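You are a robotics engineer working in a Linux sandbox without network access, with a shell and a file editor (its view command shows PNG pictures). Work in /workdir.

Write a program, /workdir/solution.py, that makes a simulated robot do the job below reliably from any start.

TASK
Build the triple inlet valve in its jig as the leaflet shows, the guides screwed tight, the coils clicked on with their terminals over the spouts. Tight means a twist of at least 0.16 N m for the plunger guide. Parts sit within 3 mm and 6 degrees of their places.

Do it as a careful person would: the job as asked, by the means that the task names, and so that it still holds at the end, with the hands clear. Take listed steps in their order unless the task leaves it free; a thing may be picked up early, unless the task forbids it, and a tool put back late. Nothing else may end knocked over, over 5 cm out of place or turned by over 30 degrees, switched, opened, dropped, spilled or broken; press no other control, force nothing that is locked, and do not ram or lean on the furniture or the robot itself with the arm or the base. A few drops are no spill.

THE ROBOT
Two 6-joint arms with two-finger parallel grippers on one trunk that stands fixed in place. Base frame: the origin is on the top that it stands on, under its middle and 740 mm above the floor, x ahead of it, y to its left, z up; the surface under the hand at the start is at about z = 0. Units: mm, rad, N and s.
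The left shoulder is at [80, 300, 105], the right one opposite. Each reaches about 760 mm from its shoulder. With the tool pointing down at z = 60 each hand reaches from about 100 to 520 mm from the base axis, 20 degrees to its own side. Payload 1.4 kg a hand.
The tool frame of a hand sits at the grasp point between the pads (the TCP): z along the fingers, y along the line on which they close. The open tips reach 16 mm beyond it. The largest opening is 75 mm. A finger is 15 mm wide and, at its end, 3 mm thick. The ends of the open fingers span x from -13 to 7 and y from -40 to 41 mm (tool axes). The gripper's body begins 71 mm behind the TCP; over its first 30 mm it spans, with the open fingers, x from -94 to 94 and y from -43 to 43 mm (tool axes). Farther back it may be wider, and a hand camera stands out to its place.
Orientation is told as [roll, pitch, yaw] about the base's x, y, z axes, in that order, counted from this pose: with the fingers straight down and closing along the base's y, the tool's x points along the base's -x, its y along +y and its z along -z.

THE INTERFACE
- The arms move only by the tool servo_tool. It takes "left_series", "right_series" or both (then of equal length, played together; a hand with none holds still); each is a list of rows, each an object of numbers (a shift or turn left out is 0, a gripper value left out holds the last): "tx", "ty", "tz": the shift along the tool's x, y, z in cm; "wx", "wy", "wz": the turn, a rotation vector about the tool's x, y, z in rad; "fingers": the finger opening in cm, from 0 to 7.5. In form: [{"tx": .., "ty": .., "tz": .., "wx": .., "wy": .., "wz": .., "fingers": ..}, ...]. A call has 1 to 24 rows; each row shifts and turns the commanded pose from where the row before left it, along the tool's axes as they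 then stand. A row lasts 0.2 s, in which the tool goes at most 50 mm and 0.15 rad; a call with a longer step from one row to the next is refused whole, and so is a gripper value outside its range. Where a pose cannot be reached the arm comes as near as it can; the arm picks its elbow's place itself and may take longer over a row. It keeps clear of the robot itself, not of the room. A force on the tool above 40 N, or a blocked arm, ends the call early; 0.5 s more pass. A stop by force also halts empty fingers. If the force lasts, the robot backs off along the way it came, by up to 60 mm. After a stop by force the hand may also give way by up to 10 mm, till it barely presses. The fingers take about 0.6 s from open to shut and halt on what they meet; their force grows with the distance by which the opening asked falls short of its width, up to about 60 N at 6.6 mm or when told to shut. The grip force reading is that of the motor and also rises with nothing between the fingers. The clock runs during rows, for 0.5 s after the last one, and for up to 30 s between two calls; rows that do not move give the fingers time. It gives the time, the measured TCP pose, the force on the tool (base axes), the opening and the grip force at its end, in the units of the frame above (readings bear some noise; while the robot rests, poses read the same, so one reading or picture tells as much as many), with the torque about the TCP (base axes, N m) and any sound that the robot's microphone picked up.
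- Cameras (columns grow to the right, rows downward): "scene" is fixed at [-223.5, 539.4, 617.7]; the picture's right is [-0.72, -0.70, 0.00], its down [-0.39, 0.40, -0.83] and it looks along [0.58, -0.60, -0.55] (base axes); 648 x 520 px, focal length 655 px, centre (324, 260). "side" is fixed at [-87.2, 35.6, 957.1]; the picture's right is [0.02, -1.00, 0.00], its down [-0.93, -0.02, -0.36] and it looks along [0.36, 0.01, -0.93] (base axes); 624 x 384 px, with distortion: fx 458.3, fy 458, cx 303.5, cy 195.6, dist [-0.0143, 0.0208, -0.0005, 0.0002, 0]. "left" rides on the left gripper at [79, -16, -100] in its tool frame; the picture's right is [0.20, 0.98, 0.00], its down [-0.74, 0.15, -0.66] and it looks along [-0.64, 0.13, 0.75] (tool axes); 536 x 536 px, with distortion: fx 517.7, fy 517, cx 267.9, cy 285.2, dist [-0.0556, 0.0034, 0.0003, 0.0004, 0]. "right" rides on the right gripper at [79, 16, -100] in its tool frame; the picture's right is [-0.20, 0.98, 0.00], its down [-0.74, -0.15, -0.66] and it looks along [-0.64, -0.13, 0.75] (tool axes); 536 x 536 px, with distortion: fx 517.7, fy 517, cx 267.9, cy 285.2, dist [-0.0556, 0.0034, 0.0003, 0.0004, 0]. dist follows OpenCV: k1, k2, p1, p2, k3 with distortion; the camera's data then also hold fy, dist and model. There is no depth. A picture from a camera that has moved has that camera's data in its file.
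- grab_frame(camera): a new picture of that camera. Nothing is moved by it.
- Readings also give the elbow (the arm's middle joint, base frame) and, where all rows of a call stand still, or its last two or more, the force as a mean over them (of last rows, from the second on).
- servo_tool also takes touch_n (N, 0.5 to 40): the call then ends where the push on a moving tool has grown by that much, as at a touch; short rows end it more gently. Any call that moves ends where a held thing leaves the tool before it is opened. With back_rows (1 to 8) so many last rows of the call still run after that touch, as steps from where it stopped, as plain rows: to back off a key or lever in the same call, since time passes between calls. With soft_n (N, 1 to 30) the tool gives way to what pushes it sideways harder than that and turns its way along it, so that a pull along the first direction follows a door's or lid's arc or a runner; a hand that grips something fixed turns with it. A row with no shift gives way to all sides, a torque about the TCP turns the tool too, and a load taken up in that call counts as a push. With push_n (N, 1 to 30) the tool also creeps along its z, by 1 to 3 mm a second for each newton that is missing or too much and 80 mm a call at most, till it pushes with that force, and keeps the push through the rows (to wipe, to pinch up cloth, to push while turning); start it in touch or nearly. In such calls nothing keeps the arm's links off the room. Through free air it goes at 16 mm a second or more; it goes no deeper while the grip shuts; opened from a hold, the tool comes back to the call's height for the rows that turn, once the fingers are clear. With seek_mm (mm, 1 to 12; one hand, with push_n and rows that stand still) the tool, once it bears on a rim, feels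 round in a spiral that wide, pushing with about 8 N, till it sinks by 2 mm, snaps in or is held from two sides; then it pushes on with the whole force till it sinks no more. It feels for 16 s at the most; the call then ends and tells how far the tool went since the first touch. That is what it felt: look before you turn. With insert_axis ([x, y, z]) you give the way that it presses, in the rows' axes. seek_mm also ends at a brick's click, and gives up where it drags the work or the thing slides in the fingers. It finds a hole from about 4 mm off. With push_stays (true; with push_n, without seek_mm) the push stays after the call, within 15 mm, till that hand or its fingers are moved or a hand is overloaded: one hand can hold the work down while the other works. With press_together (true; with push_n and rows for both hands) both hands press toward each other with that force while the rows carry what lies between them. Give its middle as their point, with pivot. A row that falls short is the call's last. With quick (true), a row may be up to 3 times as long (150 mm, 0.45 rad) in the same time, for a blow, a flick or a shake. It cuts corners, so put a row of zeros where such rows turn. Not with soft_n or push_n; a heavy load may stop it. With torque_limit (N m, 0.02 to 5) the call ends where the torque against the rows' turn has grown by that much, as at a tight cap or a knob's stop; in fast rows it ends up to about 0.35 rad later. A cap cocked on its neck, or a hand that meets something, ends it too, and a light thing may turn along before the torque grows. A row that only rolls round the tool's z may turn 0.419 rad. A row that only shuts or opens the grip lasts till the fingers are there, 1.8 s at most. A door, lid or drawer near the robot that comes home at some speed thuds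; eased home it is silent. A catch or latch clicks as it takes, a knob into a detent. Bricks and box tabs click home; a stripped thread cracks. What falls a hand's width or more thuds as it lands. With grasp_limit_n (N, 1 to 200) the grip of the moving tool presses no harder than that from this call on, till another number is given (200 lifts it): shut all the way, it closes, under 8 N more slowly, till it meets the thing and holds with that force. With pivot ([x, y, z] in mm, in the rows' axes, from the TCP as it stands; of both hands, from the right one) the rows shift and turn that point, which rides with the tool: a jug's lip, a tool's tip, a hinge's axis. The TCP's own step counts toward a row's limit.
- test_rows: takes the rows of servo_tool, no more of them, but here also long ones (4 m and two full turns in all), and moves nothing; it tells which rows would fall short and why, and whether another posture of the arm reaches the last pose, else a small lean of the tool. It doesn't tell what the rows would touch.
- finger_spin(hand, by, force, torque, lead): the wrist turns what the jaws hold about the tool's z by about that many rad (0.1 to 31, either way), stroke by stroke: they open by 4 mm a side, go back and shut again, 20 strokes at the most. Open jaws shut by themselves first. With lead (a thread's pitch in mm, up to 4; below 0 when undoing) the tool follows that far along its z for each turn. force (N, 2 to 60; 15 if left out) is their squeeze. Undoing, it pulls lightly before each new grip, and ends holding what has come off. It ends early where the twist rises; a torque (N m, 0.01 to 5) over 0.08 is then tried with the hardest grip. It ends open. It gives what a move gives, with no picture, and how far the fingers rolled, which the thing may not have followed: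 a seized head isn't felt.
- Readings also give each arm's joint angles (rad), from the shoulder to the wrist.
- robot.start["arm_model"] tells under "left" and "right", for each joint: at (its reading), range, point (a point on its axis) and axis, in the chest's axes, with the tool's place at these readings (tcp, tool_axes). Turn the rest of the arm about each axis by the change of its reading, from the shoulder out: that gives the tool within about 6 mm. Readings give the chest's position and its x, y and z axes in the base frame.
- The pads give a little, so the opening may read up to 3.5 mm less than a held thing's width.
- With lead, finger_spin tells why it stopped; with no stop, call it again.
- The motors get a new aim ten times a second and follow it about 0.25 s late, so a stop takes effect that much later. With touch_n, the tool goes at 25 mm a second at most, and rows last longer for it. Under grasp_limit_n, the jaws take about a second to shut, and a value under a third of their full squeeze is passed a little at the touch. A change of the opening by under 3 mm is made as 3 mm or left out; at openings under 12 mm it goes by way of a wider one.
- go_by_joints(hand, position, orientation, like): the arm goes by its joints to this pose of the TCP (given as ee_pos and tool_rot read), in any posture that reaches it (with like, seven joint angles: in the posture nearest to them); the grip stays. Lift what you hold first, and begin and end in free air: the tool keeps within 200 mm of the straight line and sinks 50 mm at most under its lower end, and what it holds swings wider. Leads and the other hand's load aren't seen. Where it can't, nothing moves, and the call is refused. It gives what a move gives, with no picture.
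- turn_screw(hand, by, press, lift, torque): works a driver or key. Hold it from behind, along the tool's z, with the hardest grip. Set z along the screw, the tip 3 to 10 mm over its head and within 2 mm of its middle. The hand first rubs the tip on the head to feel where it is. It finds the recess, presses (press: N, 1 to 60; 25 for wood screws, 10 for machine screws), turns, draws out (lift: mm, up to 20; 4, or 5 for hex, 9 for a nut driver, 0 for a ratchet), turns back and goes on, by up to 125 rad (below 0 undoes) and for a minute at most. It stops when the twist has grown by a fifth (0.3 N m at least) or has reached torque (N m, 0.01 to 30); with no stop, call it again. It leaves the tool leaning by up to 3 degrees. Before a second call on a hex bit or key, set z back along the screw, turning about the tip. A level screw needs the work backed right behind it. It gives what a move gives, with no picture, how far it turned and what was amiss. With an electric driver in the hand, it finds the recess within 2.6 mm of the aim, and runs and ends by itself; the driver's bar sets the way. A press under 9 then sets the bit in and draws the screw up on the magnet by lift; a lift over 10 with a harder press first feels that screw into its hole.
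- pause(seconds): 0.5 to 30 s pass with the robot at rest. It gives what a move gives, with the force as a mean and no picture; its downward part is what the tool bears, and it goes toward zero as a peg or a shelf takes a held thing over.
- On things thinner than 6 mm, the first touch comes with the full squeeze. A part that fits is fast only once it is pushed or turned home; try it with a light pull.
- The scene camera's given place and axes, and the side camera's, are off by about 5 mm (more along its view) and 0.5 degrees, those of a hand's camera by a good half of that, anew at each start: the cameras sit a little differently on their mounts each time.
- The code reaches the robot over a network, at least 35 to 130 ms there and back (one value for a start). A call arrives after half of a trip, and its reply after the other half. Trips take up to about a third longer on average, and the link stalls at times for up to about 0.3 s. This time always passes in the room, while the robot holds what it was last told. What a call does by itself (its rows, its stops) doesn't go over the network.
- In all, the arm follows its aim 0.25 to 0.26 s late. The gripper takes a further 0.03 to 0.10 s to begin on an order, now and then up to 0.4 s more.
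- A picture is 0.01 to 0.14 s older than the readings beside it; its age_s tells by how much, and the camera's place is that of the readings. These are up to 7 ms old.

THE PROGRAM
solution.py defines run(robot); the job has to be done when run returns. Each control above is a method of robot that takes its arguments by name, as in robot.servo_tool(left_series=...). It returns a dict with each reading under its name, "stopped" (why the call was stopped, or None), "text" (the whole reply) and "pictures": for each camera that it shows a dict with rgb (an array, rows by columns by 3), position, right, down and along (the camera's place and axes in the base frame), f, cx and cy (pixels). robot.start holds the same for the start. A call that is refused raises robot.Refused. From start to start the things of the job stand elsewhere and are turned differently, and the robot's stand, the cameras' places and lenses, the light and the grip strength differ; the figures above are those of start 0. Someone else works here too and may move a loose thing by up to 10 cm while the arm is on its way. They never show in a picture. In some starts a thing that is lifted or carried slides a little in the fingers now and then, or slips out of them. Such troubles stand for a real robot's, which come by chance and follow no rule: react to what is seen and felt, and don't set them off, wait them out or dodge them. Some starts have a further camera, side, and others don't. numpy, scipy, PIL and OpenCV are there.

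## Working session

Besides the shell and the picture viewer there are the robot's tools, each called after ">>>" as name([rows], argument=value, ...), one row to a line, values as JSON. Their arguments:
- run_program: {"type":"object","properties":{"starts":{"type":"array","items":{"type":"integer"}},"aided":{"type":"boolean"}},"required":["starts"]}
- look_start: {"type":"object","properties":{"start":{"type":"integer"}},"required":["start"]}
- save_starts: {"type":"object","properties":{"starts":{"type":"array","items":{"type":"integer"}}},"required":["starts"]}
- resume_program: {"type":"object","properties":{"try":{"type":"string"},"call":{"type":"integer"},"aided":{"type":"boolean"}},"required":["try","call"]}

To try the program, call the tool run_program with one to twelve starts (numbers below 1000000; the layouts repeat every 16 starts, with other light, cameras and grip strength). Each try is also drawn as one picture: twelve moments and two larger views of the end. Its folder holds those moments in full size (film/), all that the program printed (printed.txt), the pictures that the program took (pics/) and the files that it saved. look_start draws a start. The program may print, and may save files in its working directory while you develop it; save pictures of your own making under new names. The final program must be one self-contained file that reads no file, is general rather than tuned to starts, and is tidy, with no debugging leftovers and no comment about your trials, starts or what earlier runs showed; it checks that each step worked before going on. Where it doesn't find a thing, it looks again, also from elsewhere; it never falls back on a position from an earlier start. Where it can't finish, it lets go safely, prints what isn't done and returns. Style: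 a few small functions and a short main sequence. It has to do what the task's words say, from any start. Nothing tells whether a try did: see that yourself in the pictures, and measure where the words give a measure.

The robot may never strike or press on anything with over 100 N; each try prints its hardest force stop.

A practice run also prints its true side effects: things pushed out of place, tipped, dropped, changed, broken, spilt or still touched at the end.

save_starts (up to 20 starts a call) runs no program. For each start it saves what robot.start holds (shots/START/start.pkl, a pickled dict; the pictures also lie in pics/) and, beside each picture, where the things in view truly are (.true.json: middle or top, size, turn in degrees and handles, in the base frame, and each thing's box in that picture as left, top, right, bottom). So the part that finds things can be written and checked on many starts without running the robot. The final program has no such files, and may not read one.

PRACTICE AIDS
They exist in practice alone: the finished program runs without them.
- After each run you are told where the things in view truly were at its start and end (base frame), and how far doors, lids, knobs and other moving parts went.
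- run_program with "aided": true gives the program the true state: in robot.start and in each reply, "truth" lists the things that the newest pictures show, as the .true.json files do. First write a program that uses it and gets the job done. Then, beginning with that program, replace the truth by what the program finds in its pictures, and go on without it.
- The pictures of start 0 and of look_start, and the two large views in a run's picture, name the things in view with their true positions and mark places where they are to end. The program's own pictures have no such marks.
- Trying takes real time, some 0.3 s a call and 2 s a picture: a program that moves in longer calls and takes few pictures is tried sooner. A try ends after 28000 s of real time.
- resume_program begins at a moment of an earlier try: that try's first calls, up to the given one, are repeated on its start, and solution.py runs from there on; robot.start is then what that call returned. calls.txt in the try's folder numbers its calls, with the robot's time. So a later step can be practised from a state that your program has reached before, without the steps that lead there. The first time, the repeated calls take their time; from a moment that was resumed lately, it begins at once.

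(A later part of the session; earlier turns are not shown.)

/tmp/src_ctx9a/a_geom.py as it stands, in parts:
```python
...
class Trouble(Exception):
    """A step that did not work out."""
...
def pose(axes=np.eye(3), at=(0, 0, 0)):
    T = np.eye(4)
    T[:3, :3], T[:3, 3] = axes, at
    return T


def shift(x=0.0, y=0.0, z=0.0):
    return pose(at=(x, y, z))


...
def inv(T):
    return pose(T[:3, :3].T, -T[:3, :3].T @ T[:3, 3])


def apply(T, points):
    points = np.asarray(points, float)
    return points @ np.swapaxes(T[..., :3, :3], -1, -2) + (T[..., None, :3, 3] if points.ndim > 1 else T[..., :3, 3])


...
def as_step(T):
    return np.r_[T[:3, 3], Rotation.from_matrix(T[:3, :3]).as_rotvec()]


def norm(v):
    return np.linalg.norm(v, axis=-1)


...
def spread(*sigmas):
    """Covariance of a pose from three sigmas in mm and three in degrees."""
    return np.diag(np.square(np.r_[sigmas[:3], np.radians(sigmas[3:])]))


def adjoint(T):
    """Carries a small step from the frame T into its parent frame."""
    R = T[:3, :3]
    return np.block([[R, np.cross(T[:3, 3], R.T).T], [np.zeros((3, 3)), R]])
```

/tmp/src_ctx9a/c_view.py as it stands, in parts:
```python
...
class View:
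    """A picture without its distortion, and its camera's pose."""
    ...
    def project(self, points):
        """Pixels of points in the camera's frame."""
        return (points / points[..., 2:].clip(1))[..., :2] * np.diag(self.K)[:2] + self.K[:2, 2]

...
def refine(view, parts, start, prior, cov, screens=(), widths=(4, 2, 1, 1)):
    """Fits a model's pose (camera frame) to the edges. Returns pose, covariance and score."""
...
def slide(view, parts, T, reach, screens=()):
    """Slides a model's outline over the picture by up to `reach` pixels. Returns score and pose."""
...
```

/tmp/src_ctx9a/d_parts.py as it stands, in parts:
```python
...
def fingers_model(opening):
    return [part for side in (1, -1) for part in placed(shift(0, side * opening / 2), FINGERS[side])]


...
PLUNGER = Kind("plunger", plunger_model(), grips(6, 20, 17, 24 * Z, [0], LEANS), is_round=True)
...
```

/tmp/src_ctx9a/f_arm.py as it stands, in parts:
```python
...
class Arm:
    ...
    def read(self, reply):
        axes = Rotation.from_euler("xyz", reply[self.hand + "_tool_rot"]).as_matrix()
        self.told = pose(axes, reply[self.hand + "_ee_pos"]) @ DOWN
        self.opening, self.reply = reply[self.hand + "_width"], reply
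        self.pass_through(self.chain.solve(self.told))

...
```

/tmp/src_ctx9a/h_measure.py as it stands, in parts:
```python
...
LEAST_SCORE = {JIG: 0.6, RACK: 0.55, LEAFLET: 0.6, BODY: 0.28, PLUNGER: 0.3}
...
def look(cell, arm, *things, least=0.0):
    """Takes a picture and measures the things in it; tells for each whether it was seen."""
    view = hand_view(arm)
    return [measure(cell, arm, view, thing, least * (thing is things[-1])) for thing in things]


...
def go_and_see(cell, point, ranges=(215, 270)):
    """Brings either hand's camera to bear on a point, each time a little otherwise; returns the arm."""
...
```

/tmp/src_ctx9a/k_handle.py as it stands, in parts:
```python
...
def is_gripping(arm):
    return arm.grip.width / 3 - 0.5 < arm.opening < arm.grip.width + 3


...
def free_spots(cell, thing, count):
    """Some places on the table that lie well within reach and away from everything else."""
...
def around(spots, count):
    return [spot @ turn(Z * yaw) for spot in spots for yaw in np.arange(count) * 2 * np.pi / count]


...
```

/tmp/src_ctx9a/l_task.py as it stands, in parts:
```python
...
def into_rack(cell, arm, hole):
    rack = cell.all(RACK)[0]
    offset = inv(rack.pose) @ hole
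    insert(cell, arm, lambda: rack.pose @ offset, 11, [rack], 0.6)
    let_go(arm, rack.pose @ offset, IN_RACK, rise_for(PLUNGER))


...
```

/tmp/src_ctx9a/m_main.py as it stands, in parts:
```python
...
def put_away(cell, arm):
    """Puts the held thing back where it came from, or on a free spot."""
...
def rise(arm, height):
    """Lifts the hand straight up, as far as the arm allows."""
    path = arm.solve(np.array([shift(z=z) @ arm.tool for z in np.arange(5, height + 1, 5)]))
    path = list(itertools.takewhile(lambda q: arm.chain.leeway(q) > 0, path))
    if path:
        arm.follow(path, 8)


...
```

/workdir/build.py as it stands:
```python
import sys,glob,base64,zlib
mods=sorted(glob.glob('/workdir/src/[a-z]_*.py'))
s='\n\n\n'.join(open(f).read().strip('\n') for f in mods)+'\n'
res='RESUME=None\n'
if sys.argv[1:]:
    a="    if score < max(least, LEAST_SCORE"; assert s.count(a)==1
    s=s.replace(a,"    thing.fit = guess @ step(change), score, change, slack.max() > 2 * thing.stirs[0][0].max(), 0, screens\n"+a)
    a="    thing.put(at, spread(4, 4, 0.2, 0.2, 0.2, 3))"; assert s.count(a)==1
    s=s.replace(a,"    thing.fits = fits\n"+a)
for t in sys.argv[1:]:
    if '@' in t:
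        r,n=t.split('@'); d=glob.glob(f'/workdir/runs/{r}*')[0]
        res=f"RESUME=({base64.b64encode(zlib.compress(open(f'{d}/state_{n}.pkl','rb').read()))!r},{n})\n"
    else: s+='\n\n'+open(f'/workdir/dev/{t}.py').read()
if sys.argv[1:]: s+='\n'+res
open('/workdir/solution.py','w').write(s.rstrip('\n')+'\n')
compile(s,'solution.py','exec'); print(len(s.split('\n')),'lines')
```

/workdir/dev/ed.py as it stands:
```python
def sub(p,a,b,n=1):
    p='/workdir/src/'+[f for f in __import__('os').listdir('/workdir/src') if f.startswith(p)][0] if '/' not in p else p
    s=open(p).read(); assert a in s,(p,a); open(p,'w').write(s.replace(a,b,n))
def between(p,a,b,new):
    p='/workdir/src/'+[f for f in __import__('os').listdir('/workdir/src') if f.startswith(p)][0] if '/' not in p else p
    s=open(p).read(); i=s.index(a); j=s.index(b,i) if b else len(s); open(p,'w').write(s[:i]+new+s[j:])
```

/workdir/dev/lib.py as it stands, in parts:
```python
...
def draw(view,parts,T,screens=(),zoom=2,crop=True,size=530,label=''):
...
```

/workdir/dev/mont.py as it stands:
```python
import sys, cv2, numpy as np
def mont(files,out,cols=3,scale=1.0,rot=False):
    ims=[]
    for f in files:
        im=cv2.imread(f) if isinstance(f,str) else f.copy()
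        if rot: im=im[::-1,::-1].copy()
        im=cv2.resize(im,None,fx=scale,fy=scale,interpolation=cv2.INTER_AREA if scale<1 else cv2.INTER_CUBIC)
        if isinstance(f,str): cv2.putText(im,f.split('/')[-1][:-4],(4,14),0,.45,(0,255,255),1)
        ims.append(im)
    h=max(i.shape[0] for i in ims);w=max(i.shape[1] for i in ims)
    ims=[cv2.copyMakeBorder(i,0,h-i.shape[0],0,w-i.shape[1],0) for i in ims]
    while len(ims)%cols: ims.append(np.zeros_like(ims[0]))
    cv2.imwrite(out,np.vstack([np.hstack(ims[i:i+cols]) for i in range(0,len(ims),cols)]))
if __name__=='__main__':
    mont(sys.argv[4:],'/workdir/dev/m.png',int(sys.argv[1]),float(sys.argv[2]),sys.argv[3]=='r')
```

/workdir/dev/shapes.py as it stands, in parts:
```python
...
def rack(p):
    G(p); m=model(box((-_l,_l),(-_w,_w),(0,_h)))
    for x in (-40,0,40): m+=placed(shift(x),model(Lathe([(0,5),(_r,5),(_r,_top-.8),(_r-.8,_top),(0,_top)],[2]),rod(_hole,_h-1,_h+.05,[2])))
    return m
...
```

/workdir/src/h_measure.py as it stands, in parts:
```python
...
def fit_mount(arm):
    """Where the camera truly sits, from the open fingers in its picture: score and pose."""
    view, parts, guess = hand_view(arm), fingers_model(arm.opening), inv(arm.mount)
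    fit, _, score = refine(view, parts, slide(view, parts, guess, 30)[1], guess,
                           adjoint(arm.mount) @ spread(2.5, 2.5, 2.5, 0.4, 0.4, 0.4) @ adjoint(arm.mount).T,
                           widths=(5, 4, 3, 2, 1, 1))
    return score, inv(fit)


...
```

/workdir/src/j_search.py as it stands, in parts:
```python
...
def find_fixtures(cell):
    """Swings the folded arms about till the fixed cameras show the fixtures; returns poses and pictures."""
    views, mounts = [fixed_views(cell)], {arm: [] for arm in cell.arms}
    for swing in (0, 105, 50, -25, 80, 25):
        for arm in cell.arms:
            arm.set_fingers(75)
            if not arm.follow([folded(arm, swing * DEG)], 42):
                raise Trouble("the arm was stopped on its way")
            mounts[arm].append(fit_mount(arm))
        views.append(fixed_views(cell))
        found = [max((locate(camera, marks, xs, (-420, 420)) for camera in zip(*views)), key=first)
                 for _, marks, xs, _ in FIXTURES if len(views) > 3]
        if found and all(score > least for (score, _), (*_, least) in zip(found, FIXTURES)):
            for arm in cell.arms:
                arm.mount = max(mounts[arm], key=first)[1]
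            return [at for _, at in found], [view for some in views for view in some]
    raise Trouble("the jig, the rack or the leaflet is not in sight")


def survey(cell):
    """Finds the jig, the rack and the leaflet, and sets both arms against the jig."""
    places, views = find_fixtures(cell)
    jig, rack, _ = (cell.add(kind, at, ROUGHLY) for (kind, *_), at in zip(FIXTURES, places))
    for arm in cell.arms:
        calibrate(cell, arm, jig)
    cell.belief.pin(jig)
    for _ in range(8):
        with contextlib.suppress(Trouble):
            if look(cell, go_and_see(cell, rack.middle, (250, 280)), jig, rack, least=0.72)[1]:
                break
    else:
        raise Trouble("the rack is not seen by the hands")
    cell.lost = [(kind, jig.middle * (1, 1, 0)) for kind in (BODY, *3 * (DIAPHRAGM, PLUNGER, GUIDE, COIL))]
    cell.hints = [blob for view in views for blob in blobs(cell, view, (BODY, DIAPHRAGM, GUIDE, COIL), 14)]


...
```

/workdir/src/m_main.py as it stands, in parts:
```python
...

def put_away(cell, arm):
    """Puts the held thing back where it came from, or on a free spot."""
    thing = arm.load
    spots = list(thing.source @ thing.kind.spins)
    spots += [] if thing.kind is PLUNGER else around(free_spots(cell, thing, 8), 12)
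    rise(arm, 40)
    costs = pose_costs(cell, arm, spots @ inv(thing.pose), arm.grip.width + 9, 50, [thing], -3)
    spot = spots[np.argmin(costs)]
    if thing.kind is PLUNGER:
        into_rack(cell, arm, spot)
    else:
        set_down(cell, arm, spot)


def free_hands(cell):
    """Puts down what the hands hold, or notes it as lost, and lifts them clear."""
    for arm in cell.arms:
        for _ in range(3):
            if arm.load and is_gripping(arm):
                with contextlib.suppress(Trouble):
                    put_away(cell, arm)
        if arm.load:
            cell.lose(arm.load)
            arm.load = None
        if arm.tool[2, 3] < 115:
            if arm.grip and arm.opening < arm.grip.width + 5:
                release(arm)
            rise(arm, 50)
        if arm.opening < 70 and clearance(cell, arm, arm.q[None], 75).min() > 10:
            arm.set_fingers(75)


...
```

View /workdir/dev/m.png

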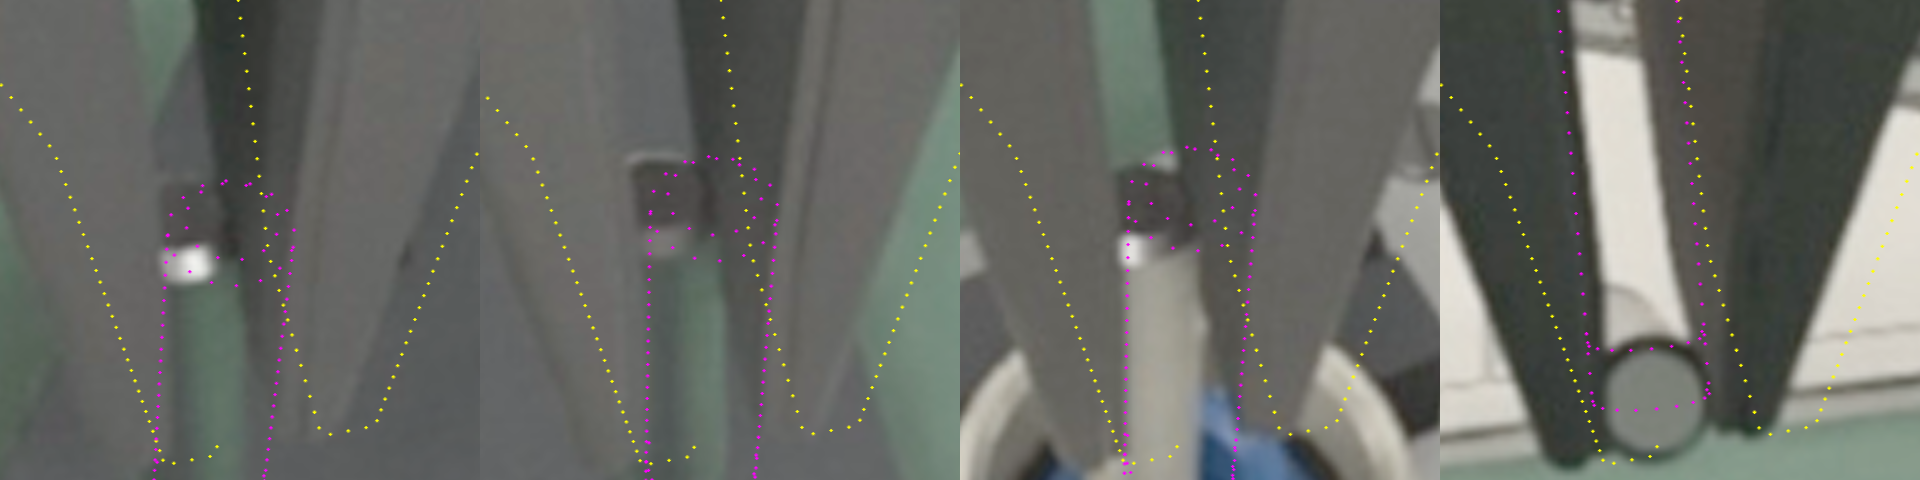

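```bash
cd /workdir && ls runs/044_start355/pics | head -30 | tr '\n' ' '; ls runs/044_start355/pics | wc -l; cat runs/044_start355/pics/$(ls runs/044_start355/pics | grep right.json | head -1) | tr -d ' \n' | cut -c1-400; echo; head -14 runs/044_start355/calls.txt | cut -c1-100; ls runs/044_start355; du -sh runs; df -h /workdir | tail -1
```

```text
000_left.json 000_left.png 000_right.json 000_right.png 000_scene.json 000_scene.png 000_side.json 000_side.png 001_scene.json 001_scene.png 002_side.json 002_side.png 005_left.json 005_left.png 009_right.json 009_right.png 010_scene.json 010_scene.png 011_side.json 011_side.png 015_left.json 015_left.png 019_right.json 019_right.png 020_scene.json 020_scene.png 021_side.json 021_side.png 024_left.json 024_left.png 342
{"position":[322.2,-280.4,222.1],"right":[0.2093,0.9778,0.0008],"down":[0.7553,-0.1622,0.6349],"along":[0.621,-0.1323,-0.7726],"f":517.7,"cx":267.9,"cy":285.2,"fy":517.0,"dist":[-0.0556,0.0034,0.0003,0.0004,0],"model":"radial","age_s":0.045}

1 0.1 s grab_frame
2 0.3 s grab_frame
3 1.8 s servo_tool
4 5.0 s servo_tool
5 5.1 s grab_frame
6 6.7 s servo_tool
7 10.0 s servo_tool
8 10.1 s grab_frame
9 10.4 s grab_frame
10 10.6 s grab_frame
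11 12.1 s servo_tool
12 15.9 s servo_tool
13 16.2 s grab_frame
14 17.8 s servo_tool
calls.txt
film
film.png
log.txt
o
pics
printed.txt
solution.py
state_121.pkl
state_157.pkl
state_186.pkl
state_214.pkl
state_287.pkl
state_316.pkl
state_58.pkl
9.8G	runs
/dev/vda        252G   12G   70G  14% /
```

```bash
cd /workdir && cat > dev/t32.py <<'EOF'
exec(open('/workdir/dev/lib.py').read())
from PIL import Image
def load(f):
    p=json.load(open(f[:-3]+'json')); p['rgb']=np.array(Image.open(f).convert('RGB')); return p
def nominal(hand):
    s=1 if hand=='left' else -1
    return pose(Rotation.from_matrix(np.c_[[s*.2,.98,0],[-.74,s*.15,-.66],[-.64,s*.13,.75]]).as_matrix(),(79,-16*s,-100))
def mview(f,M):
    v=View(load(f)); v.screened[int(v.project(apply(inv(M), (8, 0, -58)))[1]):] = 1; return v
if __name__=='__main__':
  d='/workdir/runs/044_start355'; ims=[]
  used=pickle.load(open(d+'/o/0226.pkl','rb'))['mount']; M=nominal('right'); print('used',as_step(inv(M)@used)*[1,1,1,57,57,57])
  for f in sorted(glob.glob(d+'/pics/*_right.png'))[:4]:
    v=mview(f,M); parts=fingers_model(75); g=inv(M)
    fit,_,score=refine(v,parts,slide(v,parts,g,30)[1],g,adjoint(M)@spread(2.5,2.5,2.5,.4,.4,.4)@adjoint(M).T,widths=(5,4,3,2,1,1))
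    print(f[-13:],round(score,2),as_step(inv(M)@inv(fit))*[1,1,1,57,57,57],'tip px',v.project(apply(fit,np.array([0,0,16.]))))
    ims.append(draw(v,parts,fit,crop=False,size=480,label=f[-13:]))
  mont(ims,'/workdir/dev/m.png',4)
EOF
python3 dev/t32.py
```

```text
used [ 2.81 -1.05  2.61 -0.12  0.06  0.61]
000_right.png 0.49 [-2.29  0.47  0.41 -0.2  -0.13 -0.  ] tip px [277.86 224.3 ]
009_right.png 0.43 [ 2.92 -0.76  0.81 -0.2   0.21  0.65] tip px [254.86 228.86]
019_right.png 0.47 [ 2.73 -1.06  1.59 -0.18  0.21  0.57] tip px [255.59 229.77]
028_right.png 0.45 [-1.79 -0.28  3.24 -0.17 -0.02  0.1 ] tip px [275.11 226.15]
```

View /workdir/dev/m.png

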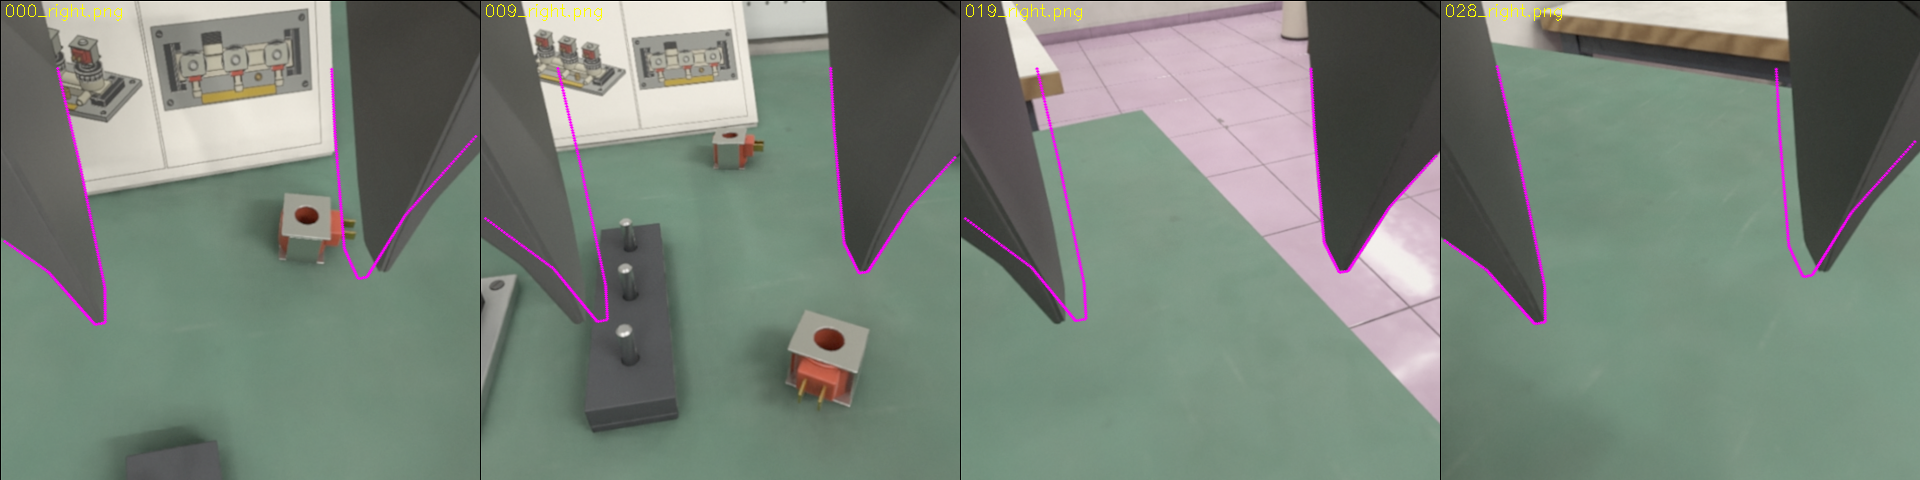

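```bash
cd /workdir && cat > dev/t33.py <<'EOF'
exec(open('/workdir/dev/t32.py').read().split("if __name__")[0])
def old(v,M):
    parts=fingers_model(75); g=inv(M)
    fit,_,score=refine(v,parts,slide(v,parts,g,30)[1],g,adjoint(M)@spread(2.5,2.5,2.5,.4,.4,.4)@adjoint(M).T,widths=(5,4,3,2,1,1)); return score,inv(fit)
def new(v,M):
    parts=fingers_model(75); g=inv(M)
    start=max((slide(v,parts,shift(z=z)@g,40) for z in np.arange(-18,19,1.5)),key=first)[1]
    fit,_,score=refine(v,parts,start,g,adjoint(M)@spread(2.5,2.5,5,.4,.4,.4)@adjoint(M).T,widths=(5,4,3,2,1,1)); return score,inv(fit)
out=[]
for d in sorted(glob.glob('/workdir/runs/039_*')+glob.glob('/workdir/runs/04[134]_*')):
  for hand in ('left','right'):
    M=nominal(hand); vs=[mview(f,M) for f in sorted(glob.glob(d+f'/pics/*_{hand}.png'))[1:4]]
    o=max((old(v,M) for v in vs),key=first); ns=[new(v,M) for v in vs]; n=max(ns,key=first)
    tip=lambda m: apply(inv(m),np.array([0,0,16.]))
    out.append((d[-12:],hand,o[0],n[0],min(x[0] for x in ns),as_step(inv(M)@n[1])[:3],tip(o[1])-tip(n[1]),max(norm(tip(x[1])-tip(n[1])) for x in ns)))
pickle.dump(out,open('/tmp/mounts.pkl','wb'))
E=np.array([r[5] for r in out]); print(len(out),'sd',E.std(0),'max',abs(E).max(0),'new scores',np.percentile([r[3] for r in out],[0,5,50]),'worst single',np.percentile([r[4] for r in out],[0,5,50]),'spread',np.percentile([r[7] for r in out],[50,95,100]))
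for r in out:
    if norm(r[6])>0.4 or r[3]<.7: print(*[np.round(x,2) if not isinstance(x,str) else x for x in r])
EOF
time python3 dev/t33.py
```

```text
76 sd [1.89 1.74 3.47] max [ 4.18  4.78 11.43] new scores [0.88 0.9  0.93] worst single [0.77 0.82 0.88] spread [0.14 0.27 0.3 ]
044_start355 right 0.47 0.92 0.84 [ 0.07 -1.91 11.43] [-2.88 -1.33  9.77] 0.27
real	0m37.803s
user	0m37.299s
sys	0m0.608s
```

```bash
cd /workdir && cat > /tmp/e5.py <<'EOF'
exec(open('/workdir/dev/ed.py').read())
between('h_','    fit, _, score = refine(view, parts, slide(view, parts, guess, 30)','    return score, inv(fit)','''    start = max((slide(view, parts, shift(z=depth) @ guess, 40) for depth in np.arange(-21, 22, 1.5)), key=first)[1]
    cov = adjoint(arm.mount) @ spread(2.5, 2.5, 5, 0.4, 0.4, 0.4) @ adjoint(arm.mount).T
    fit, _, score = refine(view, parts, start, guess, cov, widths=(5, 4, 3, 2, 1, 1))
''')
sub('j_','''            for arm in cell.arms:
                arm.mount = max(mounts[arm], key=first)[1]
''','''            for arm in cell.arms:
                score, arm.mount = max(mounts[arm], key=first)
                if score < 0.55:
                    raise Trouble("the " + arm.hand + " hand's camera does not show its fingers")
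''')
sub('j_','''    for _ in range(8):
        with contextlib.suppress(Trouble):
            if look(cell, go_and_see(cell, rack.middle, (250, 280)), jig, rack, least=0.72)[1]:
''','''    for least in np.linspace(0.72, 0.4, 11):
        with contextlib.suppress(Trouble):
            if look(cell, go_and_see(cell, rack.middle, (250, 280)), jig, rack, least=least)[1]:
''')
between('m_','def put_away(cell, arm)','    rise(arm, 40)','''def put_away(cell, arm, go_back):
    """Puts the held thing back where it came from, if it is to, or on a free spot."""
    thing = arm.load
    to_rack = go_back and thing.kind is PLUNGER
    spots = list(thing.source @ thing.kind.spins) if go_back else []
    spots += [] if to_rack else around(free_spots(cell, thing, 8), 12)
''')
sub('m_','''    if thing.kind is PLUNGER:
        into_rack(cell, arm, spot)''','''    if to_rack:
        into_rack(cell, arm, spot)''')
sub('m_','''        for _ in range(3):
            if arm.load and is_gripping(arm):
                with contextlib.suppress(Trouble):
                    put_away(cell, arm)
''','''        for go_back in (True, True, False, False):
            if arm.load and is_gripping(arm):
                with contextlib.suppress(Trouble):
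                    put_away(cell, arm, go_back)
''')
EOF
python3 /tmp/e5.py; grep -n "LEAST_SCORE" src/*.py; cat dev/x_droptest.py
```

```text
src/h_measure.py:5:LEAST_SCORE = {JIG: 0.6, RACK: 0.55, LEAFLET: 0.6, BODY: 0.28, PLUNGER: 0.3}
src/h_measure.py:87:    if score < max(least, LEAST_SCORE.get(thing.kind, 0.4)):
def run(robot):
  try:
    cell=Cell(Spy(robot)); survey(cell); find_parts(cell); rng=np.random.default_rng(int(abs(robot.start['left_ee_pos'][0]*10+robot.start['right_ee_pos'][2]*1000)))
    for t in cell.all(DIAPHRAGM)+cell.all(COIL)+cell.all(BODY)+cell.all(PLUNGER):
        try:
            c=grip_costs(cell,t,[t.pose]); _,side,which,spin=best(c); arm=cell.arms[side]; grip,hold=t.kind.holds[which]; hold=t.kind.spins[spin]@hold
            if np.isinf(c.min()): continue
            reach_for(cell,arm,t,grip,hold); close_on(cell,arm,t,hold); h=rng.uniform(18,45); note('DROP',t.kind.name,t.middle,h)
            arm.glide(shift(z=h)@arm.tool,9); arm.set_fingers(grip.width+2.5); arm.set_fingers(75); rise(arm,50)
            a=go_and_see(cell,t.middle*(1,1,0)+10*Z,(190,230)); look(cell,a,t)
        except Trouble as e: note('fail',e)
  except Exception: note(traceback.format_exc()); print('CRASH')
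```

```bash
cd /workdir && cat > /tmp/e6.py <<'EOF'
exec(open('/workdir/dev/ed.py').read())
sub('h_','if score < max(least, LEAST_SCORE.get(thing.kind, 0.4)):','if score < (least or LEAST_SCORE.get(thing.kind, 0.4)):')
sub('j_','np.linspace(0.72, 0.4, 11)','np.linspace(0.72, 0.45, 12)')
EOF
python3 /tmp/e6.py; sed -i 's/a="    if score < max(least, LEAST_SCORE"/a="    if score < (least or LEAST_SCORE"/' build.py; python3 build.py x_log x_full
```

```text
2043 lines
```

>>> run_program(starts=[353,355,361,362,368,369,370,371,372,373,374,375])

```text
start 353: the program ran to its end; ended at 1545 s after 817 calls; force stops 0; side effects: none; picture: runs/045_start353/film.png
truly, at the start (base frame, mm): valve body middle [213.0, 341.0, 17.0], turned 176.0 degrees; diaphragm middle [160.0, 54.0, 10.0], turned 157.0 degrees; plunger middle [225.0, -115.0, 20.0], turned -90.0 degrees; diaphragm middle [161.0, 191.0, 10.0], turned 148.0 degrees; plunger middle [265.0, -115.0, 20.0], turned -90.0 degrees; diaphragm middle [346.0, 209.0, 10.0], turned 108.0 degrees; plunger middle [305.0, -115.0, 20.0], turned -90.0 degrees; plunger guide middle [253.0, -305.0, 14.0], turned 159.0 degrees; coil middle [424.0, -236.0, 12.0], turned 140.0 degrees; plunger guide middle [358.0, -185.0, 14.0], turned -86.0 degrees; coil middle [380.0, -74.0, 12.0], turned -40.0 degrees; plunger guide middle [409.0, 20.0, 14.0], turned 10.0 degrees; coil middle [58.0, -123.0, 12.0], turned 149.0 degrees; leaflet middle [569.0, 158.0, 133.0], turned -82.0 degrees
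truly, at the end (base frame, mm): valve body middle [254.0, 51.0, 25.0], turned -90.0 degrees; diaphragm middle [255.0, -4.0, 44.0], turned 135.0 degrees; diaphragm middle [255.0, 51.0, 44.0], turned 104.0 degrees; diaphragm middle [255.0, 106.0, 44.0], turned 92.0 degrees; plunger middle [339.0, 292.0, 3.0], turned -94.0 degrees; plunger guide middle [255.0, -4.0, 60.0], turned -27.0 degrees; coil middle [249.0, 106.0, 71.0], turned -90.0 degrees; plunger guide middle [255.0, 51.0, 60.0], turned 138.0 degrees; coil middle [249.0, 51.0, 71.0], turned -90.0 degrees; plunger guide middle [255.0, 106.0, 60.0], turned 103.0 degrees; coil middle [248.0, -4.0, 71.0], turned -90.0 degrees

start 355: the program ran to its end; ended at 1686 s after 867 calls; force stops 0; side effects: none; picture: runs/045_start355/film.png
truly, at the start (base frame, mm): valve body middle [213.0, 322.0, 17.0], turned -136.0 degrees; diaphragm middle [413.0, 40.0, 10.0], turned 57.0 degrees; diaphragm middle [429.0, -25.0, 10.0], turned 20.0 degrees; diaphragm middle [344.0, 202.0, 10.0], turned -14.0 degrees; plunger guide middle [184.0, -193.0, 14.0], turned -146.0 degrees; coil middle [258.0, -346.0, 12.0], turned -125.0 degrees; plunger guide middle [210.0, 14.0, 14.0], turned -159.0 degrees; coil middle [476.0, -351.0, 12.0], turned -16.0 degrees; plunger guide middle [443.0, -500.0, 14.0], turned 111.0 degrees; coil middle [422.0, -102.0, 12.0], turned -100.0 degrees; leaflet middle [623.0, -166.0, 133.0], turned -86.0 degrees
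truly, at the end (base frame, mm): valve body middle [303.0, -100.0, 25.0], turned -90.0 degrees; diaphragm middle [305.0, -46.0, 44.0], turned 28.0 degrees; diaphragm middle [304.0, -155.0, 44.0], turned -68.0 degrees; diaphragm middle [304.0, -100.0, 44.0], turned 60.0 degrees; plunger guide middle [304.0, -45.0, 60.0], turned -153.0 degrees; coil middle [298.0, -45.0, 71.0], turned -90.0 degrees; plunger guide middle [304.0, -100.0, 60.0], turned 167.0 degrees; coil middle [298.0, -155.0, 71.0], turned -91.0 degrees; plunger guide middle [304.0, -155.0, 60.0], turned 151.0 degrees; coil middle [298.0, -100.0, 71.0], turned -90.0 degrees

start 361: the program ran to its end; ended at 1595 s after 804 calls; force stops 0; side effects: none; picture: runs/045_start361/film.png
truly, at the start (base frame, mm): valve body middle [456.0, 186.0, 17.0], turned -20.0 degrees; diaphragm middle [199.0, 27.0, 10.0], turned -116.0 degrees; plunger middle [275.0, -165.0, 20.0], turned -90.0 degrees; diaphragm middle [383.0, -58.0, 10.0], turned 122.0 degrees; diaphragm middle [418.0, 9.0, 10.0], turned -103.0 degrees; plunger middle [355.0, -165.0, 20.0], turned -90.0 degrees; plunger guide middle [262.0, -380.0, 14.0], turned -96.0 degrees; coil middle [76.0, -64.0, 12.0], turned -6.0 degrees; plunger guide middle [439.0, -102.0, 14.0], turned -127.0 degrees; coil middle [179.0, -197.0, 12.0], turned 88.0 degrees; plunger guide middle [377.0, -281.0, 14.0], turned 129.0 degrees; coil middle [465.0, -164.0, 12.0], turned 1.0 degrees; leaflet middle [646.0, -111.0, 133.0], turned -97.0 degrees
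truly, at the end (base frame, mm): valve body middle [304.0, 0.0, 25.0], turned -90.0 degrees; diaphragm middle [306.0, 54.0, 44.0], turned -113.0 degrees; diaphragm middle [305.0, -55.0, 44.0], turned 137.0 degrees; diaphragm middle [305.0, 0.0, 44.0], turned -115.0 degrees; plunger guide middle [306.0, 55.0, 60.0], turned -165.0 degrees; coil middle [299.0, 55.0, 71.0], turned -91.0 degrees; plunger guide middle [305.0, -55.0, 60.0], turned -70.0 degrees; coil middle [298.0, -55.0, 71.0], turned -91.0 degrees; plunger guide middle [305.0, 0.0, 60.0], turned -70.0 degrees; coil middle [298.0, 0.0, 71.0], turned -91.0 degrees

start 362: the program ran to its end; ended at 1574 s after 871 calls; force stops 0; side effects: none; picture: runs/045_start362/film.png
truly, at the start (base frame, mm): valve body middle [175.0, 102.0, 17.0], turned -165.0 degrees; diaphragm middle [176.0, -20.0, 10.0], turned 155.0 degrees; plunger middle [275.0, -265.0, 20.0], turned -90.0 degrees; diaphragm middle [227.0, 203.0, 10.0], turned -49.0 degrees; plunger middle [315.0, -265.0, 20.0], turned -90.0 degrees; diaphragm middle [365.0, 42.0, 10.0], turned 91.0 degrees; plunger middle [355.0, -265.0, 20.0], turned -90.0 degrees; plunger guide middle [441.0, -12.0, 14.0], turned 8.0 degrees; coil middle [397.0, -195.0, 12.0], turned 155.0 degrees; plunger guide middle [242.0, -143.0, 17.0], turned -48.0 degrees; coil middle [394.0, -361.0, 12.0], turned -23.0 degrees; plunger guide middle [177.0, -356.0, 14.0], turned 25.0 degrees; coil middle [251.0, -493.0, 12.0], turned -70.0 degrees; leaflet middle [661.0, -29.0, 133.0], turned -87.0 degrees
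truly, at the end (base frame, mm): valve body middle [304.0, -100.0, 25.0], turned -90.0 degrees; diaphragm middle [306.0, -45.0, 44.0], turned 140.0 degrees; diaphragm middle [305.0, -99.0, 44.0], turned 171.0 degrees; diaphragm middle [305.0, -154.0, 44.0], turned 47.0 degrees; plunger guide middle [305.0, -100.0, 60.0], turned 20.0 degrees; coil middle [298.0, -99.0, 71.0], turned -91.0 degrees; plunger guide middle [306.0, -45.0, 60.0], turned 147.0 degrees; coil middle [299.0, -45.0, 71.0], turned -90.0 degrees; plunger guide middle [305.0, -155.0, 60.0], turned -171.0 degrees; coil middle [298.0, -154.0, 71.0], turned -91.0 degrees

start 368: the program ran to its end; ended at 1564 s after 861 calls; force stops 0; side effects: none; picture: runs/045_start368/film.png
truly, at the start (base frame, mm): valve body middle [411.0, 148.0, 17.0], turned 88.0 degrees; diaphragm middle [306.0, 261.0, 10.0], turned 57.0 degrees; plunger middle [225.0, -215.0, 20.0], turned -90.0 degrees; diaphragm middle [341.0, 316.0, 10.0], turned 179.0 degrees; plunger middle [265.0, -215.0, 20.0], turned -90.0 degrees; diaphragm middle [85.0, -32.0, 10.0], turned 27.0 degrees; plunger middle [305.0, -215.0, 20.0], turned -90.0 degrees; plunger guide middle [2.0, -111.0, 14.0], turned 14.0 degrees; coil middle [375.0, -294.0, 12.0], turned 89.0 degrees; plunger guide middle [343.0, 16.0, 14.0], turned -43.0 degrees; coil middle [105.0, -134.0, 12.0], turned -143.0 degrees; plunger guide middle [148.0, -72.0, 14.0], turned -95.0 degrees; coil middle [253.0, -328.0, 12.0], turned 144.0 degrees; leaflet middle [601.0, -79.0, 133.0], turned -91.0 degrees
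truly, at the end (base frame, mm): valve body middle [253.0, -49.0, 25.0], turned -90.0 degrees; diaphragm middle [254.0, -104.0, 44.0], turned 24.0 degrees; diaphragm middle [255.0, -50.0, 44.0], turned -150.0 degrees; diaphragm middle [256.0, 5.0, 44.0], turned 52.0 degrees; plunger guide middle [255.0, -104.0, 60.0], turned -146.0 degrees; coil middle [248.0, 6.0, 71.0], turned -90.0 degrees; plunger guide middle [255.0, 6.0, 60.0], turned -152.0 degrees; coil middle [248.0, -49.0, 71.0], turned -91.0 degrees; plunger guide middle [255.0, -49.0, 60.0], turned -126.0 degrees; coil middle [248.0, -104.0, 71.0], turned -91.0 degrees

start 369: the program ran to its end; ended at 1622 s after 836 calls; force stops 0; side effects: none; picture: runs/045_start369/film.png
truly, at the start (base frame, mm): valve body middle [213.0, 341.0, 17.0], turned 176.0 degrees; diaphragm middle [160.0, 54.0, 10.0], turned 157.0 degrees; plunger middle [225.0, -115.0, 20.0], turned -90.0 degrees; diaphragm middle [161.0, 191.0, 10.0], turned 148.0 degrees; plunger middle [265.0, -115.0, 20.0], turned -90.0 degrees; diaphragm middle [346.0, 209.0, 10.0], turned 108.0 degrees; plunger middle [305.0, -115.0, 20.0], turned -90.0 degrees; plunger guide middle [253.0, -305.0, 14.0], turned 159.0 degrees; coil middle [424.0, -236.0, 12.0], turned 140.0 degrees; plunger guide middle [358.0, -185.0, 14.0], turned -86.0 degrees; coil middle [380.0, -74.0, 12.0], turned -40.0 degrees; plunger guide middle [409.0, 20.0, 14.0], turned 10.0 degrees; coil middle [58.0, -123.0, 12.0], turned 149.0 degrees; leaflet middle [569.0, 158.0, 133.0], turned -82.0 degrees
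truly, at the end (base frame, mm): valve body middle [253.0, 51.0, 25.0], turned -91.0 degrees; diaphragm middle [254.0, -4.0, 44.0], turned 142.0 degrees; diaphragm middle [256.0, 106.0, 44.0], turned 112.0 degrees; diaphragm middle [255.0, 51.0, 44.0], turned 75.0 degrees; plunger guide middle [255.0, 51.0, 60.0], turned -35.0 degrees; coil middle [249.0, 106.0, 71.0], turned -90.0 degrees; plunger guide middle [254.0, -4.0, 60.0], turned 174.0 degrees; coil middle [248.0, 51.0, 71.0], turned -90.0 degrees; plunger guide middle [255.0, 106.0, 60.0], turned -39.0 degrees; coil middle [248.0, -4.0, 71.0], turned -91.0 degrees

start 370: the program ran to its end; ended at 1571 s after 778 calls; force stops 0; side effects: none; picture: runs/045_start370/film.png
truly, at the start (base frame, mm): valve body middle [423.0, 353.0, 17.0], turned -105.0 degrees; diaphragm middle [283.0, 233.0, 10.0], turned 108.0 degrees; plunger middle [225.0, -115.0, 20.0], turned -90.0 degrees; diaphragm middle [403.0, 176.0, 10.0], turned 159.0 degrees; plunger middle [265.0, -115.0, 20.0], turned -90.0 degrees; diaphragm middle [96.0, 35.0, 10.0], turned -30.0 degrees; plunger middle [305.0, -115.0, 20.0], turned -90.0 degrees; plunger guide middle [376.0, -94.0, 14.0], turned 155.0 degrees; coil middle [148.0, -60.0, 12.0], turned -132.0 degrees; plunger guide middle [182.0, 97.0, 14.0], turned 102.0 degrees; coil middle [36.0, -130.0, 12.0], turned -119.0 degrees; plunger guide middle [348.0, -340.0, 14.0], turned 142.0 degrees; coil middle [456.0, -48.0, 12.0], turned -155.0 degrees; leaflet middle [619.0, 65.0, 133.0], turned -91.0 degrees
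truly, at the end (base frame, mm): valve body middle [253.0, 50.0, 25.0], turned -90.0 degrees; diaphragm middle [255.0, 106.0, 44.0], turned 92.0 degrees; diaphragm middle [254.0, -4.0, 44.0], turned -172.0 degrees; diaphragm middle [254.0, 50.0, 44.0], turned 29.0 degrees; plunger guide middle [254.0, 50.0, 60.0], turned -127.0 degrees; coil middle [248.0, -5.0, 71.0], turned -90.0 degrees; plunger guide middle [255.0, 105.0, 60.0], turned 49.0 degrees; coil middle [248.0, 51.0, 71.0], turned -91.0 degrees; plunger guide middle [254.0, -5.0, 60.0], turned -98.0 degrees; coil middle [248.0, 106.0, 71.0], turned -91.0 degrees

start 371: the program ran to its end; ended at 1739 s after 901 calls; force stops 0; side effects: none; picture: runs/045_start371/film.png
truly, at the start (base frame, mm): valve body middle [213.0, 322.0, 17.0], turned -136.0 degrees; diaphragm middle [413.0, 40.0, 10.0], turned 57.0 degrees; diaphragm middle [429.0, -25.0, 10.0], turned 20.0 degrees; diaphragm middle [344.0, 202.0, 10.0], turned -14.0 degrees; plunger middle [355.0, -265.0, 20.0], turned -90.0 degrees; plunger guide middle [184.0, -193.0, 14.0], turned -146.0 degrees; coil middle [258.0, -346.0, 12.0], turned -125.0 degrees; plunger guide middle [210.0, 14.0, 14.0], turned -159.0 degrees; coil middle [476.0, -351.0, 12.0], turned -16.0 degrees; plunger guide middle [443.0, -500.0, 14.0], turned 111.0 degrees; coil middle [422.0, -102.0, 12.0], turned -100.0 degrees; leaflet middle [623.0, -166.0, 133.0], turned -86.0 degrees
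truly, at the end (base frame, mm): valve body middle [303.0, -100.0, 25.0], turned -91.0 degrees; diaphragm middle [304.0, -156.0, 44.0], turned -38.0 degrees; diaphragm middle [305.0, -46.0, 44.0], turned -61.0 degrees; diaphragm middle [305.0, -101.0, 44.0], turned 59.0 degrees; plunger guide middle [305.0, -45.0, 60.0], turned 20.0 degrees; coil middle [298.0, -155.0, 71.0], turned -91.0 degrees; plunger guide middle [305.0, -100.0, 60.0], turned -157.0 degrees; coil middle [298.0, -100.0, 71.0], turned -90.0 degrees; plunger guide middle [304.0, -155.0, 60.0], turned -84.0 degrees; coil middle [299.0, -45.0, 71.0], turned -90.0 degrees

start 372: the program ran to its end; ended at 1703 s after 962 calls; force stops 0; side effects: none; picture: runs/045_start372/film.png
truly, at the start (base frame, mm): valve body middle [197.0, -95.0, 17.0], turned -167.0 degrees; diaphragm middle [82.0, -109.0, 10.0], turned -164.0 degrees; plunger middle [275.0, -365.0, 20.0], turned -90.0 degrees; diaphragm middle [310.0, 134.0, 10.0], turned 68.0 degrees; plunger middle [315.0, -365.0, 20.0], turned -90.0 degrees; diaphragm middle [413.0, -216.0, 10.0], turned -114.0 degrees; plunger middle [355.0, -365.0, 20.0], turned -90.0 degrees; plunger guide middle [447.0, -366.0, 14.0], turned 171.0 degrees; coil middle [279.0, -478.0, 12.0], turned 12.0 degrees; plunger guide middle [230.0, -205.0, 14.0], turned -48.0 degrees; coil middle [159.0, -319.0, 12.0], turned -66.0 degrees; plunger guide middle [45.0, -463.0, 14.0], turned -61.0 degrees; coil middle [396.0, -425.0, 12.0], turned -111.0 degrees; leaflet middle [612.0, -110.0, 133.0], turned -97.0 degrees
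truly, at the end (base frame, mm): valve body middle [303.0, -200.0, 25.0], turned -90.0 degrees; diaphragm middle [304.0, -200.0, 44.0], turned 125.0 degrees; diaphragm middle [305.0, -255.0, 44.0], turned 29.0 degrees; diaphragm middle [304.0, -146.0, 44.0], turned -94.0 degrees; plunger guide middle [304.0, -145.0, 60.0], turned -97.0 degrees; coil middle [297.0, -200.0, 71.0], turned -90.0 degrees; plunger guide middle [304.0, -200.0, 60.0], turned 16.0 degrees; coil middle [297.0, -145.0, 71.0], turned -89.0 degrees; plunger guide middle [304.0, -255.0, 60.0], turned -9.0 degrees; coil middle [297.0, -255.0, 71.0], turned -90.0 degrees

start 373: the program ran to its end; ended at 1605 s after 823 calls; force stops 0; side effects: none; picture: runs/045_start373/film.png
truly, at the start (base frame, mm): valve body middle [423.0, 234.0, 17.0], turned -145.0 degrees; diaphragm middle [140.0, 196.0, 10.0], turned 114.0 degrees; plunger middle [275.0, -115.0, 20.0], turned -90.0 degrees; diaphragm middle [266.0, 225.0, 10.0], turned 45.0 degrees; plunger middle [315.0, -115.0, 20.0], turned -90.0 degrees; diaphragm middle [368.0, 396.0, 10.0], turned -127.0 degrees; plunger guide middle [345.0, -216.0, 14.0], turned -11.0 degrees; coil middle [130.0, 65.0, 12.0], turned -154.0 degrees; plunger guide middle [191.0, 41.0, 14.0], turned 87.0 degrees; coil middle [410.0, 30.0, 12.0], turned -83.0 degrees; plunger guide middle [460.0, -105.0, 14.0], turned -85.0 degrees; coil middle [132.0, -88.0, 12.0], turned 79.0 degrees; leaflet middle [632.0, 80.0, 133.0], turned -92.0 degrees
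truly, at the end (base frame, mm): valve body middle [303.0, 50.0, 25.0], turned -90.0 degrees; diaphragm middle [304.0, -5.0, 44.0], turned 71.0 degrees; diaphragm middle [304.0, 105.0, 44.0], turned 27.0 degrees; diaphragm middle [304.0, 50.0, 44.0], turned -133.0 degrees; plunger guide middle [305.0, -5.0, 60.0], turned -30.0 degrees; coil middle [298.0, 50.0, 71.0], turned -91.0 degrees; plunger guide middle [305.0, 105.0, 60.0], turned 54.0 degrees; coil middle [298.0, -5.0, 71.0], turned -90.0 degrees; plunger guide middle [305.0, 50.0, 60.0], turned 31.0 degrees; coil middle [298.0, 105.0, 71.0], turned -91.0 degrees

start 374: the program ran to its end; ended at 2134 s after 1138 calls; force stops 0; side effects: none; picture: runs/045_start374/film.png
truly, at the start (base frame, mm): valve body middle [175.0, -53.0, 17.0], turned 170.0 degrees; diaphragm middle [403.0, 264.0, 10.0], turned -165.0 degrees; diaphragm middle [360.0, 390.0, 10.0], turned 50.0 degrees; diaphragm middle [353.0, 170.0, 10.0], turned -50.0 degrees; plunger guide middle [343.0, -400.0, 14.0], turned 151.0 degrees; coil middle [139.0, -364.0, 12.0], turned -85.0 degrees; plunger guide middle [439.0, -24.0, 14.0], turned -63.0 degrees; coil middle [355.0, -292.0, 12.0], turned 99.0 degrees; plunger guide middle [466.0, -190.0, 14.0], turned -43.0 degrees; coil middle [322.0, -235.0, 12.0], turned 158.0 degrees; leaflet middle [641.0, -58.0, 133.0], turned -98.0 degrees
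truly, at the end (base frame, mm): valve body middle [303.0, 1.0, 25.0], turned -90.0 degrees; diaphragm middle [304.0, -54.0, 44.0], turned 143.0 degrees; diaphragm middle [305.0, 56.0, 44.0], turned -3.0 degrees; diaphragm middle [305.0, 1.0, 44.0], turned 2.0 degrees; plunger guide middle [304.0, -54.0, 60.0], turned -66.0 degrees; coil middle [298.0, 1.0, 71.0], turned -90.0 degrees; plunger guide middle [305.0, 56.0, 60.0], turned 139.0 degrees; coil middle [298.0, -54.0, 71.0], turned -90.0 degrees; plunger guide middle [305.0, 1.0, 60.0], turned -24.0 degrees; coil middle [298.0, 56.0, 71.0], turned -90.0 degrees

start 375: the program ran to its end; ended at 1563 s after 823 calls; force stops 0; side effects: none; picture: runs/045_start375/film.png
truly, at the start (base frame, mm): valve body middle [209.0, 179.0, 17.0], turned -105.0 degrees; diaphragm middle [493.0, 252.0, 10.0], turned -149.0 degrees; diaphragm middle [447.0, 153.0, 10.0], turned 141.0 degrees; diaphragm middle [341.0, 178.0, 10.0], turned -47.0 degrees; plunger guide middle [132.0, -25.0, 14.0], turned 172.0 degrees; coil middle [377.0, -322.0, 12.0], turned 66.0 degrees; plunger guide middle [224.0, -336.0, 14.0], turned -132.0 degrees; coil middle [444.0, -324.0, 12.0], turned -1.0 degrees; plunger guide middle [177.0, -91.0, 14.0], turned 110.0 degrees; coil middle [464.0, -118.0, 12.0], turned -16.0 degrees; leaflet middle [635.0, -176.0, 133.0], turned -93.0 degrees
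truly, at the end (base frame, mm): valve body middle [303.0, -50.0, 25.0], turned -91.0 degrees; diaphragm middle [305.0, 5.0, 44.0], turned 172.0 degrees; diaphragm middle [305.0, -51.0, 44.0], turned 97.0 degrees; diaphragm middle [304.0, -106.0, 44.0], turned -81.0 degrees; plunger guide middle [305.0, -50.0, 60.0], turned -74.0 degrees; coil middle [298.0, -105.0, 71.0], turned -91.0 degrees; plunger guide middle [305.0, 5.0, 60.0], turned -178.0 degrees; coil middle [298.0, -50.0, 71.0], turned -90.0 degrees; plunger guide middle [304.0, -105.0, 60.0], turned -127.0 degrees; coil middle [299.0, 5.0, 71.0], turned -90.0 degrees
```

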